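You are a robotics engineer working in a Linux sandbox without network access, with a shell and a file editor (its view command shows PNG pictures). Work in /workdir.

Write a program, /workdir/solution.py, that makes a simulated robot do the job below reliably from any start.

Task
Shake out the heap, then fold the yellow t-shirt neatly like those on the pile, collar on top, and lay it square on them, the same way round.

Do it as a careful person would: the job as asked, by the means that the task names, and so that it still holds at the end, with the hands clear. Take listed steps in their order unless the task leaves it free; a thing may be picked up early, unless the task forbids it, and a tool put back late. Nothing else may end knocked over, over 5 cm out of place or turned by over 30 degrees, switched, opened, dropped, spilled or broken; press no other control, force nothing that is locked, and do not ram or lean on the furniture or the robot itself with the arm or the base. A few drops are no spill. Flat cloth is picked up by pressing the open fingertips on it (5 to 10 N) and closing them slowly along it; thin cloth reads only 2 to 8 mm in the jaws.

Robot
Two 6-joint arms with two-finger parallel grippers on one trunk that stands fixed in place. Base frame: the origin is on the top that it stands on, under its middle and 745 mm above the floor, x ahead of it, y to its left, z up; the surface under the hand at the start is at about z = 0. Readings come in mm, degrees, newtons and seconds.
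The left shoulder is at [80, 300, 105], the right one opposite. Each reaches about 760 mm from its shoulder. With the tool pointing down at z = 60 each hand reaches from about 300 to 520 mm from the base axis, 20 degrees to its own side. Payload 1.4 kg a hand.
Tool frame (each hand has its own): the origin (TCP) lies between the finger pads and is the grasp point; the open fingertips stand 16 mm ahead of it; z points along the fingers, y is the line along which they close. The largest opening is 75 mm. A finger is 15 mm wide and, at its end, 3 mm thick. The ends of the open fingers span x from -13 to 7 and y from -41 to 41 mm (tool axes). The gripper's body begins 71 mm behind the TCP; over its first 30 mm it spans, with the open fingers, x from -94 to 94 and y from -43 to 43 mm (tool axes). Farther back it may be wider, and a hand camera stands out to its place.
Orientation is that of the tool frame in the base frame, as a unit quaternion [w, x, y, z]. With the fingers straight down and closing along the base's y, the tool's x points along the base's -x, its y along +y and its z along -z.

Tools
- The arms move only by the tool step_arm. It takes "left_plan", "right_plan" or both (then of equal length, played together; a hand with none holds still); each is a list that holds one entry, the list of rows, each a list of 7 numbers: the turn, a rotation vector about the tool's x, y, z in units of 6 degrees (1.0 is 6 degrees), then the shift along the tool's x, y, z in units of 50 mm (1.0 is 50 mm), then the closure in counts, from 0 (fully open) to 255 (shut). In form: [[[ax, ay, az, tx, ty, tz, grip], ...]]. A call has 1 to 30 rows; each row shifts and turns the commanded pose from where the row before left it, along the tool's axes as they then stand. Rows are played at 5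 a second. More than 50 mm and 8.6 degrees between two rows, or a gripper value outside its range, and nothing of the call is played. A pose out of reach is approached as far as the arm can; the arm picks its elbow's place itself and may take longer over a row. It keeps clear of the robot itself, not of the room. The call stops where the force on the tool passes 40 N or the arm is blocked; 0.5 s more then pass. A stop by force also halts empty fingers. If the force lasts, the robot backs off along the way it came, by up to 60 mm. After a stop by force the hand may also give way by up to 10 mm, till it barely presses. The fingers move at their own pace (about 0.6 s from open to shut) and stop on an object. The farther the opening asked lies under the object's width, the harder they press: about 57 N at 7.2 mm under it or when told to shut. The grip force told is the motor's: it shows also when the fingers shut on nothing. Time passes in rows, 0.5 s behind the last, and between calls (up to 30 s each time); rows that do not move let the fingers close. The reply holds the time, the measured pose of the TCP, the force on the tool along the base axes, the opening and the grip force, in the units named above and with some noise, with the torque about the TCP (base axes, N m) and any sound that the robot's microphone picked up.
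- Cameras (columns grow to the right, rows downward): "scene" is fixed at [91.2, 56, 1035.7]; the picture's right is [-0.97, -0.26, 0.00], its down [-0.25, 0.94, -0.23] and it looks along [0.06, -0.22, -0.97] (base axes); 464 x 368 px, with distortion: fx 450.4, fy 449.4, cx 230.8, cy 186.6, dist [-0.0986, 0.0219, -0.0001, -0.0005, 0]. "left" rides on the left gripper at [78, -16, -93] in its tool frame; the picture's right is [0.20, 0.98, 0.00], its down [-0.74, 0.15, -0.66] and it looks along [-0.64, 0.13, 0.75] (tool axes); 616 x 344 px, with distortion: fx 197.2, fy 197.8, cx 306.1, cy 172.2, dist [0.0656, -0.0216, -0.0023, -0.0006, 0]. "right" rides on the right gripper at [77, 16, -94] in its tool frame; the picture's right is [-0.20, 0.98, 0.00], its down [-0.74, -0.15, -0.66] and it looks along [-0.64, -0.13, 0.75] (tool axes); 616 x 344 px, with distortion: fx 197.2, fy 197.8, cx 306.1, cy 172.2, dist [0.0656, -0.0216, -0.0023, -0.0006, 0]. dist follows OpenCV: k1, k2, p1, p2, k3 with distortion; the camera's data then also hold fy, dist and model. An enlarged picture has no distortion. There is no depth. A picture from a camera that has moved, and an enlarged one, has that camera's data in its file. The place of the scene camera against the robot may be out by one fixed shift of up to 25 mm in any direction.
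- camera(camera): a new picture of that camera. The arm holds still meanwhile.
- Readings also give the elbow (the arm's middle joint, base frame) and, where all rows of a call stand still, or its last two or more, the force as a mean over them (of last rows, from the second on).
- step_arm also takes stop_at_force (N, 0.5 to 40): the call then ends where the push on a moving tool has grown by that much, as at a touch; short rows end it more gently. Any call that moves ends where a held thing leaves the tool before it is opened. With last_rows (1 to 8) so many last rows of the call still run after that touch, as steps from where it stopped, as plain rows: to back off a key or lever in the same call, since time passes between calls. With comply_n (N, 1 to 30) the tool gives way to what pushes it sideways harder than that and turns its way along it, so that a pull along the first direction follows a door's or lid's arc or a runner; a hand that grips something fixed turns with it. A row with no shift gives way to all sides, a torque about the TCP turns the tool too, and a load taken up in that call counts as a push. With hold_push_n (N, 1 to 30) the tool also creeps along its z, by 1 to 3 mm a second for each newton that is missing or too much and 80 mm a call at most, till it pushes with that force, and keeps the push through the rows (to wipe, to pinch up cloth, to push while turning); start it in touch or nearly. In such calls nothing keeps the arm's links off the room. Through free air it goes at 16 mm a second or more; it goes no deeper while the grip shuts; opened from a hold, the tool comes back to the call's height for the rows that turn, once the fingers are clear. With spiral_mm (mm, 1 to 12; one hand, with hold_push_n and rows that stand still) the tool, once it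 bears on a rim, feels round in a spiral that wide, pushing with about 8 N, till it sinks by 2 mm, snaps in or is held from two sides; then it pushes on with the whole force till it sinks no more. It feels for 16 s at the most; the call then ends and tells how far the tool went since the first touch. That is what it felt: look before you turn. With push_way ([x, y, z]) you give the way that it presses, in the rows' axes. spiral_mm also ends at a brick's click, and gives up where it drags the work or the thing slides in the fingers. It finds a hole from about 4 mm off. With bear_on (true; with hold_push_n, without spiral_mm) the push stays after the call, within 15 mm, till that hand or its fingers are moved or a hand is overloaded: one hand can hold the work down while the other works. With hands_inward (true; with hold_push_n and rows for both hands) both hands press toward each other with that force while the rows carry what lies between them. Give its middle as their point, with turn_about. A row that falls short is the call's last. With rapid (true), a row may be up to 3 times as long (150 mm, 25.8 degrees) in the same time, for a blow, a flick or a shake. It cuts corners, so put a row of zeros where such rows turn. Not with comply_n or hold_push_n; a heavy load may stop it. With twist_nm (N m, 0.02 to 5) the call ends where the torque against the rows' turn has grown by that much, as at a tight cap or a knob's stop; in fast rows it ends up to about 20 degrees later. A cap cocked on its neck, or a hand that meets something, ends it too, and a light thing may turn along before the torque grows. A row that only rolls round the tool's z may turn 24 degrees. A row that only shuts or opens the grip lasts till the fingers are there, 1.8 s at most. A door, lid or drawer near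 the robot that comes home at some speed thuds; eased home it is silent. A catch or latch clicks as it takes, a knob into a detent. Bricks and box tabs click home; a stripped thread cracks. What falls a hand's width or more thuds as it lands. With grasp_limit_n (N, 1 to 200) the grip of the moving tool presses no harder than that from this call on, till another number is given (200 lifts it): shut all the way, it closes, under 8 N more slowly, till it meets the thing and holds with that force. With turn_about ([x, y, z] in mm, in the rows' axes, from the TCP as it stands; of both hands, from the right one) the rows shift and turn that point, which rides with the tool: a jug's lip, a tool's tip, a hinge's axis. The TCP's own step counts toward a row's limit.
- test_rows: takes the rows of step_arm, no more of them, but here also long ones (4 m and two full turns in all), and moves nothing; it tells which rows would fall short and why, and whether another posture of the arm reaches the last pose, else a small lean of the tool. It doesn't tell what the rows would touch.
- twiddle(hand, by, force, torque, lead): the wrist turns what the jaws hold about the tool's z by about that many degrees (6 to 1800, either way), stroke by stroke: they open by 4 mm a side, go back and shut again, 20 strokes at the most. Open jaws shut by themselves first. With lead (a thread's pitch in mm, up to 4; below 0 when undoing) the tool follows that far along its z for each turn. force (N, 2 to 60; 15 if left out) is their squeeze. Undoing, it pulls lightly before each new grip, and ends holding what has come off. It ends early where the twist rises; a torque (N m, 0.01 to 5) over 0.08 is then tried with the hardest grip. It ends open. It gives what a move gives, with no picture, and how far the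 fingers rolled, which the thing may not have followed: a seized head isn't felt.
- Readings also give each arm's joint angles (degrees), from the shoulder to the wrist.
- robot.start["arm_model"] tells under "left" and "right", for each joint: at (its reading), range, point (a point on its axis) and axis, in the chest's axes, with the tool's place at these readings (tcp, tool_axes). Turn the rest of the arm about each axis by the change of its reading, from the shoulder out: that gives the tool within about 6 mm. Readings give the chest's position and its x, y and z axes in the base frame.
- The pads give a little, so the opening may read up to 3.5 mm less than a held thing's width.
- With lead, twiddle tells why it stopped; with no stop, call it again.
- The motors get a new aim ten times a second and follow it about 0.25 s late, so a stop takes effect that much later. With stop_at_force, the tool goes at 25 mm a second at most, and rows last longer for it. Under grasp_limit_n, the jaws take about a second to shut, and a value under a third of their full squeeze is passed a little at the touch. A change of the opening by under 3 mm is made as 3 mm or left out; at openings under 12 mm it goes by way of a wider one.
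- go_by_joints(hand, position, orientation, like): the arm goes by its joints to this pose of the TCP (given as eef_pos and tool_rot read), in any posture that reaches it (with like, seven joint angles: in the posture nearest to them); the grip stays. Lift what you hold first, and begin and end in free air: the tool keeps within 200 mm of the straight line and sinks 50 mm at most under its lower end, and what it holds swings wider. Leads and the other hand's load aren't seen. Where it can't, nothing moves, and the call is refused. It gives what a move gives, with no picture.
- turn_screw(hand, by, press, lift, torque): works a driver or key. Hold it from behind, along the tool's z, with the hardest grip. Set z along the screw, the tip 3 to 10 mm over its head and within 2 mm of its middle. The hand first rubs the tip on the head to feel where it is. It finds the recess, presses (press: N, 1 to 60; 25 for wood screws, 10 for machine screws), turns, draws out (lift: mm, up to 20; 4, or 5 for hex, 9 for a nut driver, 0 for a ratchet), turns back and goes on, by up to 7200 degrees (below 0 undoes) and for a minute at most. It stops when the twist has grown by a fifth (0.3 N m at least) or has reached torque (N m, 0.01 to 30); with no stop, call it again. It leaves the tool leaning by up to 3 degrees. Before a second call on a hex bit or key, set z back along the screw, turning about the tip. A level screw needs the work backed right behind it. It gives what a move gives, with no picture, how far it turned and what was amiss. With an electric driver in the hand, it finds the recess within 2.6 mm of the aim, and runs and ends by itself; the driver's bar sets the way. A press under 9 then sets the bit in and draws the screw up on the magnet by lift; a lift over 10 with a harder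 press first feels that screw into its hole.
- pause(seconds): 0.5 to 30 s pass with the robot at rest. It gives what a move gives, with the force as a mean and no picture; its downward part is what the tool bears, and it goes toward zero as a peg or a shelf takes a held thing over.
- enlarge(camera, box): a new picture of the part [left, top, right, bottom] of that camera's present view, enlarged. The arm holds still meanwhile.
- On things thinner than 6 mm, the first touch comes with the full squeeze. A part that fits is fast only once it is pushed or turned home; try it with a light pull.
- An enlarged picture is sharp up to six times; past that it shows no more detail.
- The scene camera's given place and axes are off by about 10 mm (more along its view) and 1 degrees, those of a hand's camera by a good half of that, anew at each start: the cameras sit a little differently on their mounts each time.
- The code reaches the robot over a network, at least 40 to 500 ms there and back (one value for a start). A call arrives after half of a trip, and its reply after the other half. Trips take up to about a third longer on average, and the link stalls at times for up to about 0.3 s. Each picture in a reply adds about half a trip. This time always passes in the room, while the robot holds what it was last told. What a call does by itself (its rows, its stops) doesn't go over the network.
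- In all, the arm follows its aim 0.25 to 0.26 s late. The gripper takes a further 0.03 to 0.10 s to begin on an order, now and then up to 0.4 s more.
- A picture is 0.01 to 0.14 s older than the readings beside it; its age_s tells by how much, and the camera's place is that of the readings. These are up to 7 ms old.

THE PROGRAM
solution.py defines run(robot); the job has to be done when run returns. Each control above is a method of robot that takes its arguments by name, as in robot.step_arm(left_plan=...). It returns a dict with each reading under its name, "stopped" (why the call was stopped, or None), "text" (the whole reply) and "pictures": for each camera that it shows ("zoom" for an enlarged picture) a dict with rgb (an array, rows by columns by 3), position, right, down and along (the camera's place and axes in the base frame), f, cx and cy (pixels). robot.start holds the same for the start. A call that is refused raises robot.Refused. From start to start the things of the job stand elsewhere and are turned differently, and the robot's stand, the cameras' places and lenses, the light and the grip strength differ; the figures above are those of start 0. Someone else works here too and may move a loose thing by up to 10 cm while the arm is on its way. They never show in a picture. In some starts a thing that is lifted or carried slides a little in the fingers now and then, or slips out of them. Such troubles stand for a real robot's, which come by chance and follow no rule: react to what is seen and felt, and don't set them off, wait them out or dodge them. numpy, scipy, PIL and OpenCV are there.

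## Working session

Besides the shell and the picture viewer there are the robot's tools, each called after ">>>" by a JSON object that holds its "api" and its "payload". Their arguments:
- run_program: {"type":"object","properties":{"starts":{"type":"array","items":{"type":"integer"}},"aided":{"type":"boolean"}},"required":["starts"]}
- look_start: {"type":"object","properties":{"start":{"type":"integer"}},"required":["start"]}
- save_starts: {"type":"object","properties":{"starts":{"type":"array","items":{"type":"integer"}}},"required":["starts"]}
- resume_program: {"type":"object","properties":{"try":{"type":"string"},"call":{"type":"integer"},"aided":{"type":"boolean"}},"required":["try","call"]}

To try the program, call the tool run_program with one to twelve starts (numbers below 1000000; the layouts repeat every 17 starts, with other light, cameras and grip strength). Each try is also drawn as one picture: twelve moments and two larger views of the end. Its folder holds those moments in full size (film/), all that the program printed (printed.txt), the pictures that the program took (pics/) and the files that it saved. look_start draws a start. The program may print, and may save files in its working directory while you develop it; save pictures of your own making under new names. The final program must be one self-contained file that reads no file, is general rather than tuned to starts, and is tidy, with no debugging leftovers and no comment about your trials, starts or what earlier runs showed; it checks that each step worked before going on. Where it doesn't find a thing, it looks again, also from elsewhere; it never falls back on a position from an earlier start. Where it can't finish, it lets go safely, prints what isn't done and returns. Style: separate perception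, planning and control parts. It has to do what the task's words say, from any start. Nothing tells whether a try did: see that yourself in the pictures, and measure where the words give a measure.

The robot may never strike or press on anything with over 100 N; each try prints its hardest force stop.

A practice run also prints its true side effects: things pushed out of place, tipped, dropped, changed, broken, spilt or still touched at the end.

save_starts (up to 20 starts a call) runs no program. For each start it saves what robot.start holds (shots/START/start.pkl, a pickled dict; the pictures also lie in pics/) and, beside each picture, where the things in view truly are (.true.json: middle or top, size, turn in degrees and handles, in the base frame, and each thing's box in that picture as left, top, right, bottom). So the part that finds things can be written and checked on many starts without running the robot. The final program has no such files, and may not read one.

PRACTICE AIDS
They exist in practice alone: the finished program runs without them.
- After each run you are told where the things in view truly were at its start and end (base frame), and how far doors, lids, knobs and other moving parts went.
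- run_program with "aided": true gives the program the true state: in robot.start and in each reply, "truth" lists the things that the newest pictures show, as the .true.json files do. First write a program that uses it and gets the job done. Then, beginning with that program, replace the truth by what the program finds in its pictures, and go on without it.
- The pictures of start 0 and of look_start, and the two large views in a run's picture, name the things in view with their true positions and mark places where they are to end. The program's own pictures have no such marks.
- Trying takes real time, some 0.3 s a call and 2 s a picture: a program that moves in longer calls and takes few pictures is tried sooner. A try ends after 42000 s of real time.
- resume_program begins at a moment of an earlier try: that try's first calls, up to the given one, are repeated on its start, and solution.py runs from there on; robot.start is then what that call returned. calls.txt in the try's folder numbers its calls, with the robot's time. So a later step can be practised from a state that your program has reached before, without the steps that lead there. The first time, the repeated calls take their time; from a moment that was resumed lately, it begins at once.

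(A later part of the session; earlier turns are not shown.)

View /workdir/tmp/a.png

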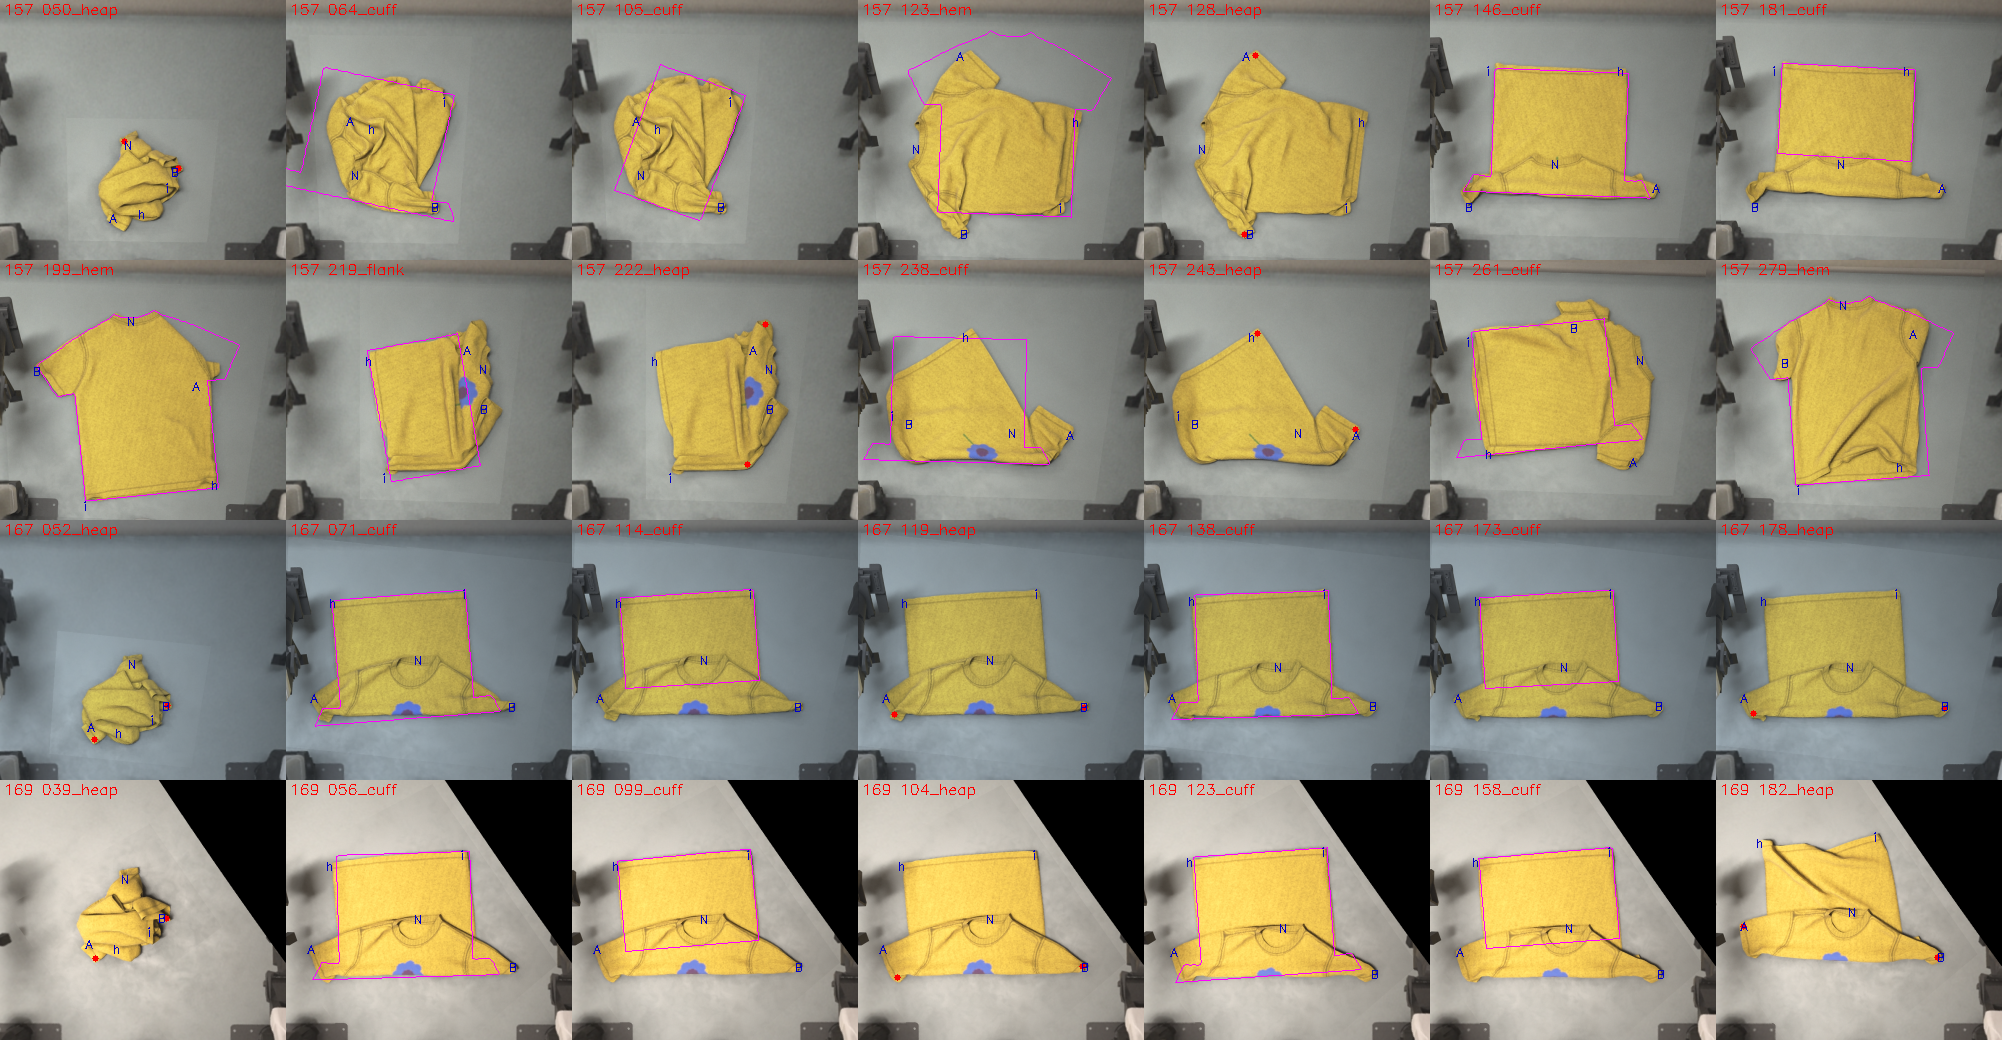

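```bash
cd /workdir; ls; ls src tmp | head -150; wc -l src/*.py
```

```text
pics
runs
shots
solution.py
src
start0
tmp
src:
__pycache__
a_head.py
b_sight.py
c_reach.py
ctl0.py
d_calib.py
dev.py
e_arms.py
f_station.py
g_shirt.py
h_moves.py
i_plans.py
j_job.py
kin.py
resume.py
t1x.py
x_ops.py

tmp:
__pycache__
a.png
b.png
body.pkl
brief.sh
build.py
built.py
c1.py
c10.py
c11.py
c12.py
c13.py
c14.py
c15.py
c16.py
c17.py
c18.py
c2.py
c3.pkl
c3.py
c4.py
c5.py
c6.py
c7.py
c8.py
c9.py
d1.py
d2.py
d3.py
d4.py
d5.py
d6.py
d7.py
d8.py
d9.py
dev_err.py
dry.sh
e1.py
e10.py
e11.py
e12.py
e13.py
e14.py
e14_1.pkl
e14_10.pkl
e14_11.pkl
e14_12.pkl
e14_13.pkl
e14_14.pkl
e14_15.pkl
e14_3.pkl
e14_7.pkl
e14_8.pkl
e14_9.pkl
e15.py
e16.py
e17.py
e18.py
e19.py
e2.py
e20.py
e21.py
e22.py
e23.py
e24.py
e29.py
e29b.py
e29c.py
e29d.py
e3.py
e31.py
e32.py
e33.py
e34.py
e35.py
e36.py
e37.py
e38.py
e39.py
e4.py
e40.py
e41.py
e5.py
e6.py
e7.py
e8.py
e9.py
ed.py
err.txt
f1.py
f2.py
f3.py
f_start0
f_start1
f_start10
f_start11
f_start12
f_start13
f_start14
f_start15
f_start16
f_start2
f_start20
f_start21
f_start22
f_start23
f_start24
f_start26
f_start27
f_start3
f_start31
f_start33
f_start4
f_start5
f_start6
f_start7
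f_start8
f_start9
fake.py
fin.py
g.py
g1.py
g2.py
g3.py
gaps.py
geo.py
h2.py
h3.py
h4.py
h5.py
    65 src/a_head.py
   177 src/b_sight.py
   340 src/c_reach.py
    41 src/ctl0.py
   157 src/d_calib.py
    89 src/dev.py
   121 src/e_arms.py
   191 src/f_station.py
   133 src/g_shirt.py
   224 src/h_moves.py
   570 src/i_plans.py
   313 src/j_job.py
    30 src/kin.py
    15 src/resume.py
    28 src/t1x.py
    38 src/x_ops.py
  2532 total
```

```bash
cd /workdir; cat solution.py; cat src/a_head.py src/b_sight.py src/g_shirt.py
```

```text
import sys; sys.path.insert(0,'/workdir/src')
import j_job
from dev import *
def run(robot):
    j_job.V.clear(); j_job.V.update(hangs=8)
    if start_no() in (0,3,7,11,153,160): j_job.V.update(redo=1)
    guarded(j_job.run)(robot)
"""Shake out a heaped t-shirt, fold it, and lay it on the pile of folded shirts.

Lengths are in mm and angles in degrees, in the robot's base frame.
"""
import contextlib
import itertools
import re
from typing import NamedTuple

import cv2
import numpy as np
from scipy import ndimage
from scipy.optimize import least_squares
from scipy.spatial.distance import cdist
from scipy.spatial.transform import Rotation

SIDE = {"left": 1.0, "right": -1.0}
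OTHER = {"left": "right", "right": "left"}
V = {}  # DEV


class Setback(Exception):
    """A step did not have the effect that it should have had."""


class NoWay(Setback):
    """A step was not begun, because the arms cannot make it."""


class Missed(Setback):
    """The fingers came up empty, and the cloth lies as before."""


class Slipped(Setback):
    """Cloth has left the fingers that held it."""


class Untidy(Setback):
    """The cloth has not taken the shape that a fold should give it."""


class Bumped(Setback):
    """A move was stopped by force."""


def unit(v):
    v = np.asarray(v, float)
    return v / max(np.linalg.norm(v), 1e-9)


def direction(angle):
    return np.array([np.cos(np.radians(angle)), np.sin(np.radians(angle))])


def bearing(v):
    return float(np.degrees(np.arctan2(v[1], v[0])))


def wrap(angle, period=360.0):
    return (angle + period / 2) % period - period / 2


def turned(points, angle):
    c, s = direction(angle)
    return np.asarray(points, float) @ np.array([[c, s], [-s, c]])
from a_head import *
# =============================================================================
# Perception: cameras and the map of the table
# =============================================================================


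class View:
    """A picture with its camera, whose place is corrected by a turn and a shift."""

    def __init__(self, picture, turn=np.eye(3), shift=np.zeros(3)):
        self.rgb = np.ascontiguousarray(picture["rgb"])
        self.position = turn @ picture["position"] + shift
        self.axes = np.array([picture["right"], picture["down"], picture["along"]]) @ turn.T
        self.focal = np.array([picture["f"], picture.get("fy", picture["f"])])
        self.centre = np.array([picture["cx"], picture["cy"]])
        self.dist = np.array(picture.get("dist", np.zeros(5)), float)
        self.size = np.array(self.rgb.shape[1::-1])
        self.fingertips = None

    def pixels(self, points):
        """Where points show in the picture; those that the camera cannot see lie far outside it."""
        x, y, z = np.moveaxis((np.asarray(points) - self.position) @ self.axes.T, -1, 0)
        x, y = x / np.maximum(z, 1.0), y / np.maximum(z, 1.0)
        k1, k2, p1, p2, k3 = self.dist
        r2 = x * x + y * y
        scale = 1 + r2 * (k1 + r2 * (k2 + r2 * k3))
        bent = np.stack([x * scale + 2 * p1 * x * y + p2 * (r2 + 2 * x * x),
                         y * scale + 2 * p2 * x * y + p1 * (r2 + 2 * y * y)], -1)
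        return np.where(((r2 < 3.2) & (z > 1))[..., None], bent * self.focal + self.centre, -1000.0)

    def clear(self, pixels, margin=0.0):
        """Which pixels lie within the picture, and not on the fingers of the hand that took it."""
        within = ((pixels >= margin) & (pixels <= self.size - 1 - margin)).all(-1)
        if self.fingertips is None:
            return within
        aside, below = np.moveaxis(pixels[..., None, :] - self.fingertips, -1, 0)
        return within & ~((below > -8).any(-1) & (aside * [-1, 1] < 10 + 1.1 * np.maximum(below, 0)).all(-1))

    def shows(self, points, margin=0.0):
        return self.clear(self.pixels(points), margin)

    def rays(self, pixels):
        flat = (np.asarray(pixels, float).reshape(-1, 1, 2) - self.centre) / self.focal
        flat = cv2.undistortPoints(flat, np.eye(3), self.dist).reshape(-1, 2)
        return flat @ self.axes[:2] + self.axes[2]

    def sample(self, points):
        return cv2.remap(self.rgb, self.pixels(points).astype(np.float32), None, cv2.INTER_LINEAR, borderMode=cv2.BORDER_REPLICATE)


def hue_mask(rgb, hues, saturation, value=45):
    h, s, v = np.moveaxis(cv2.cvtColor(rgb.astype(np.float32), cv2.COLOR_RGB2HSV), -1, 0)
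    return ((h - hues[0]) % 360 < (hues[1] - hues[0]) % 360) & (s > saturation) & (v > value)


def yellow(rgb):
    """The yellow cloth; the hue that parts it from wood follows the picture's colour cast, and glare washes it out."""
    plain = rgb[hue_mask(rgb, (38, 72), 0.47) & (rgb.max(-1) < 252)]
    hue = np.median(cv2.cvtColor(plain[None].astype(np.float32), cv2.COLOR_RGB2HSV)[0, :, 0]) if len(plain) else 47.0
    cloth = hue_mask(rgb, (hue - 7, 80), 0.27)
    saturation = np.median(1 - rgb[cloth].min(-1) / rgb[cloth].max(-1)) if cloth.any() else 1.0
    return cloth | hue_mask(rgb, (max(hue, 50) + 3, 80), saturation - 0.31, 245)


def pink(rgb):
    red, green, blue = np.moveaxis(rgb / np.maximum(rgb.max(-1, keepdims=True), 1).astype(np.float32), -1, 0)
    least = np.interp(rgb.max(-1), [60, 110, 244, 253], [0.6, 0.2, 0.085, 0.025])
    return (red + blue - 2 * green > least) & (blue > green - 0.02)


MAP_ORIGIN, MAP_SHAPE = np.array([-140.0, -900.0]), (840, 1800)


def at_height(points, z):
    return np.insert(np.asarray(points, float), 2, z, axis=-1)


def lookup(image, points):
    """The values of a map of the table at these points."""
    cells = np.clip(np.round(np.asarray(points)[..., :2] - MAP_ORIGIN), 0, np.subtract(MAP_SHAPE, 1)).astype(int)
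    return image[cells[..., 0], cells[..., 1]]


def disk(radius):
    return cv2.getStructuringElement(cv2.MORPH_ELLIPSE, (2 * radius + 1, 2 * radius + 1))


def largest_patch(mask):
    labels, count = ndimage.label(mask)
    return labels == np.bincount(labels.ravel())[1:].argmax() + 1 if count else np.zeros(mask.shape, bool)


def depth_within(mask):
    return cv2.distanceTransform(mask.astype(np.uint8), cv2.DIST_L2, 5)


def without_specks(mask):
    return cv2.morphologyEx(mask.astype(np.uint8), cv2.MORPH_OPEN, disk(2)) > 0


class TableMap:
    """The level z from above, one cell a mm, put together from one camera's views; later views cover earlier ones."""

    def __init__(self, views, z=4.0):
        points = at_height(np.moveaxis(np.indices(MAP_SHAPE), 0, -1) + MAP_ORIGIN, z)
        self.z, self.rgb, self.seen = z, np.zeros(MAP_SHAPE + (3,), np.uint8), np.zeros(MAP_SHAPE, bool)
        for view in views:
            rows, columns = np.nonzero(view.shows(points[::12, ::12], -12))
            if len(rows):
                part = np.s_[12 * rows.min():12 * rows.max() + 12, 12 * columns.min():12 * columns.max() + 12]
                shown = view.shows(points[part], 1)
                self.rgb[part][shown], self.seen[part][shown] = view.sample(points[part])[shown], True

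    def masks(self, colour):
        """What is seen, what is cloth of that colour, and what is blue like the flower printed on it."""
        smooth = cv2.GaussianBlur(self.rgb, (0, 0), 1.0)
        fabric = without_specks(colour(smooth))
        petals = without_specks(hue_mask(smooth, (205, 265), 0.33, 60)) & (depth_within(~fabric) < 45)
        return np.array([self.seen, fabric | petals, without_specks(hue_mask(smooth, (200, 262), 0.2, 60))])


class Patch:
    """The largest patch of a mask on the map: its outline, and how far inside it each cell lies."""

    def __init__(self, mask, seen, name):
        mask = largest_patch(cv2.morphologyEx((mask & seen).astype(np.uint8), cv2.MORPH_CLOSE, disk(2)))
        if mask.sum() < 1500:
            raise Setback(f"the {name} is not in view")
        contour = max(cv2.findContours(mask.astype(np.uint8), cv2.RETR_EXTERNAL, cv2.CHAIN_APPROX_NONE)[0], key=len)
        self.mask = cv2.fillPoly(np.zeros(MAP_SHAPE, np.uint8), [contour], 1) > 0
        self.seen = depth_within(seen) > 4
        self.outline = contour[:, 0, ::-1] + MAP_ORIGIN
        self.area = float(self.mask.sum())
        self.centre = np.argwhere(self.mask).mean(0) + MAP_ORIGIN
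        self.inside = depth_within(self.mask) - depth_within(~self.mask)

    def tips(self, radius):
        """Corners of the outline as (point, outward direction, share of their surroundings that is covered)."""
        around = np.argwhere(disk(radius))[::3] - radius
        covered = lookup(self.mask, self.outline[:, None] + around)
        share = ndimage.gaussian_filter1d(covered.mean(1), 2, mode="wrap")
        hidden = ndimage.maximum_filter1d(~lookup(self.seen, self.outline), radius, mode="wrap")
        sharpest = np.flatnonzero((share == ndimage.minimum_filter1d(share, 45, mode="wrap")) & (share < 0.44) & ~hidden)
        return [(self.outline[k], -unit(around[covered[k]].mean(0)), share[k]) for k in sorted(sharpest, key=share.item)]

    def edge(self, point, outward, breadth=6.0, reach=60.0):
        """Where the outline lies farthest out near a point; the point itself if that is out of view."""
        along, across = turned(self.outline - point, -bearing(outward)).T
        near = np.flatnonzero((abs(along) < reach) & (abs(across) < breadth))
        if not len(near):
            return point
        found = self.outline[near[along[near] > along[near].max() - 3]].mean(0)
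        return found if lookup(self.seen, found) else point


class Cloth(Patch):
    """A shirt of the given colour, and the middle of its print if that shows; later maps fill the gaps of earlier ones."""

    def __init__(self, maps, colour=yellow):
        masks = maps[0].masks(colour)
        self.z, self.rgb = maps[0].z, maps[0].rgb.copy()
        for more in maps[1:]:
            gaps = (depth_within(masks[0]) < 4) & more.seen
            self.rgb[gaps] = more.rgb[gaps]
            masks = np.where(gaps, more.masks(colour), masks)
        seen, fabric, blue = masks
        super().__init__(fabric, seen, colour.__name__ + " shirt")
        petals = np.argwhere(largest_patch(blue & self.mask))
        self.flower = petals.mean(0) + MAP_ORIGIN if len(petals) > 1500 else None

    def has_left(self, view):
        """Whether a newer view shows the yellow shirt reaching well beyond this outline."""
        table = TableMap([view], self.z)
        fabric, brightness = table.masks(yellow)[1], table.rgb.max(-1)
        fabric &= brightness > 0.5 * np.median(brightness[fabric | (self.inside > 15)])
        shirt = ndimage.binary_propagation(self.inside > 15, mask=fabric)
        return (shirt & (self.inside < -12) & self.seen).sum() > 1500
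from b_sight import *
# =============================================================================
# Perception: the shirt's shape
# =============================================================================
# Points of a shirt are (u, v): u runs from the hem to the collar, v across from the middle.

LENGTH, HALF_WIDTH = 437.0, 159.0
HALF_OUTLINE = np.array([(0, HALF_WIDTH), (257, HALF_WIDTH), (255, 201), (333, 243), (392, 139), (426, 61), (LENGTH, 50),
                         (426, 28), (423, 0)])
FLOWER, CUFF, EDGE_HEIGHT = np.array([290.0, 0.0]), np.array([300.0, 240.0]), 3.0
SIDE_FOLD, HEM_FOLD, CROSS_FOLD, PILE_TOP = 85.0, 67.0, 210.0, 50.0
FOLDED_MIDDLE, FOLDED_SIZE = np.array([(CROSS_FOLD + LENGTH) / 2, 0.0]), np.array([LENGTH - CROSS_FOLD, 188.0])


class Frame:
    """A place and a heading on the table."""

    def __init__(self, point, heading, local=(0.0, 0.0)):
        self.origin, self.heading = point - turned(local, heading), float(heading)

    def place(self, points):
        return self.origin + turned(points, self.heading)

    def local(self, points):
        return turned(np.asarray(points) - self.origin, -self.heading)

    def way(self, local):
        return unit(turned(local, self.heading))


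def fold_line(u):
    """The v of a side's fold: inside the pile's edge, and more so at the hem, since the cloth spreads when it is turned over."""
    return np.interp(u, [0, 280], [HEM_FOLD, SIDE_FOLD])


def pattern(sides=(), start=0.0, end=LENGTH, line=fold_line):
    """Points round a shirt whose `sides` (1, -1) are folded in, and of which u = `start` to `end` is left."""
    mask = np.zeros((500, 460), np.uint8)
    cv2.fillPoly(mask, [(np.vstack([HALF_OUTLINE, HALF_OUTLINE[::-1] * [1, -1]]) + [10, 250]).astype(np.int32)], 1)
    mask[:, :int(start) + 10] = mask[:, int(end) + 11:] = 0
    for side in sides:
        mask[(np.arange(500)[:, None] - 250) * side > line(np.arange(460) - 10)] = 0
    return cv2.findContours(mask, cv2.RETR_EXTERNAL, cv2.CHAIN_APPROX_NONE)[0][0][::8, 0] - [10.0, 250.0]


FOLDED = pattern((1, -1), CROSS_FOLD)
PILED = FOLDED_MIDDLE + 0.96 * (pattern((1, -1), CROSS_FOLD, line=lambda u: FOLDED_SIZE[1] / 2 + 0 * u) - FOLDED_MIDDLE)
SKIRT = pattern()[pattern()[:, 0] < 220]


def match(patch, points, guess, shift=80, turn=25, pivot=None):
    """The frame near `guess` that lays a pattern's points on the outline, and the share of them that lie on it."""
    middle = points.mean(0) if pivot is None else pivot
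    steps = np.arange(-shift, shift + 1, 10.0)
    places = guess.place(middle) + np.stack(np.meshgrid(steps, steps), -1).reshape(-1, 2)
    trials = []
    for heading in guess.heading + np.arange(-turn, turn + 1, 5.0):
        laid = places[:, None] + turned(points - middle, heading)
        score = np.where(lookup(patch.seen, laid), np.exp(-(lookup(patch.inside, laid) / 12)**2), 0.5).mean(1)
        trials.append((score.max(), *places[score.argmax()], heading))

    def misses(values):
        cells = Frame(values[:2], values[2], middle).place(shown) - MAP_ORIGIN
        return ndimage.map_coordinates(patch.inside, cells.T, float, order=1, mode="nearest")

    values = np.array(max(trials)[1:])
    shown = points[lookup(patch.seen, Frame(values[:2], values[2], middle).place(points))]
    if len(shown) < len(points) / 4:
        return guess, 0.0
    values = least_squares(misses, values, loss="cauchy", f_scale=6.0, x_scale=[3.0, 3.0, 1.0]).x
    return Frame(values[:2], wrap(values[2]), middle), float((abs(misses(values)) < 10).mean())


def has_seam(cloth, frame):
    """Whether a darker line runs along the edge that the frame takes for the hem."""
    edge = np.array([cloth.edge(frame.place([0, v]), frame.way([-1, 0]), 3.0, 25.0) for v in range(-130, 131, 10)])
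    points = edge[:, None, None] + turned(np.stack(np.meshgrid(range(2, 32), range(-4, 5, 2)), -1), frame.heading)
    green = cv2.GaussianBlur(cloth.rgb[..., 1].astype(np.float32), (0, 0), 0.8)
    shade = ndimage.map_coordinates(green, np.moveaxis(points - MAP_ORIGIN, -1, 0), order=1).mean(1)
    dips = np.minimum(shade[:, :-8], shade[:, 8:]) / np.maximum(shade[:, 4:-4], 1) - 1
    return np.median(ndimage.maximum_filter1d(dips, 3, axis=1), 0).max() > 0.04


def find_skirt(cloth, guess):
    """The frame of a shirt whose hem and lower flanks lie flat, or None."""
    found = [match(cloth, SKIRT, guess, 40, 10)]
    found += [match(cloth, SKIRT, Frame(cloth.centre, heading, SKIRT.mean(0)), 180, 45) for heading in range(0, 360, 90)]
    found = [(frame, fit) for frame, fit in found if fit > 0.7 and lookup(cloth.inside, frame.place(SKIRT.mean(0))) > 40]
    return max(found, key=lambda one: one[1] + 0.35 * has_seam(cloth, one[0]))[0] if found else None


def without_corner(points, side):
    return points[(points[:, 0] > 180) | (points[:, 1] * side < 0)]


def lies_spread(cloth, frame, side):
    """Whether the hem's corner and the sleeve on that side lie spread out, as far as they are seen."""
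    points = frame.place(np.array([(22, HALF_WIDTH - 27), (80, HALF_WIDTH - 21), (305, 190)]) * [1, side])
    return ((lookup(cloth.inside, points) > 0) | ~lookup(cloth.seen, points)).all()


def flat_edge(cloth, frame):
    """Points on the outline of the shirt's lower part, which lies flat, and the outward directions there."""
    outline = ndimage.gaussian_filter1d(cloth.outline, 2, axis=0, mode="wrap")
    (u, v), chosen = frame.local(outline).T, ndimage.minimum_filter1d(lookup(cloth.seen, outline), 20, mode="wrap")
    hem, flank = (abs(u) < 15) & (abs(v) < HALF_WIDTH - 15), (abs(abs(v) - HALF_WIDTH) < 12) & (u > 15) & (u < 160)
    chosen = np.flatnonzero(chosen & (hem | flank))[::6]
    outward = turned(np.where(hem[:, None], [-1, 0], np.sign(v)[:, None] * [0, 1]), frame.heading)
    return at_height(outline[chosen], EDGE_HEIGHT), at_height(outward[chosen], 0.0)


def patch_in(view, colour, z):
    """The area and the middle of the patch of that colour, taken to lie at height z."""
    try:
        top = Cloth([TableMap([view], z)], colour)
    except Setback:
        return 0.0, None
    return top.area, top.centre


def folded_frame(top, guess=None):
    """The frame of a folded shirt that lies face up, by its outline and its print or a guess, and how well it fits."""
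    if top.flower is not None:
        return match(top, PILED, Frame(top.flower, 0.0, FLOWER), 10, 180, FLOWER)
    if guess is None:
        raise Setback("the print of the folded shirt does not show")
    return match(top, PILED, Frame(top.centre, guess.heading, FOLDED_MIDDLE), 20, 30)


def margins(top, pile):
    """By how much a shirt reaches beyond the pile's fold, first flank, collar and second flank."""
    low, high = np.percentile(pile.local(top.outline), [2, 98], axis=0) - np.percentile(PILED, [2, 98], axis=0)
    return np.r_[-low, high]
```

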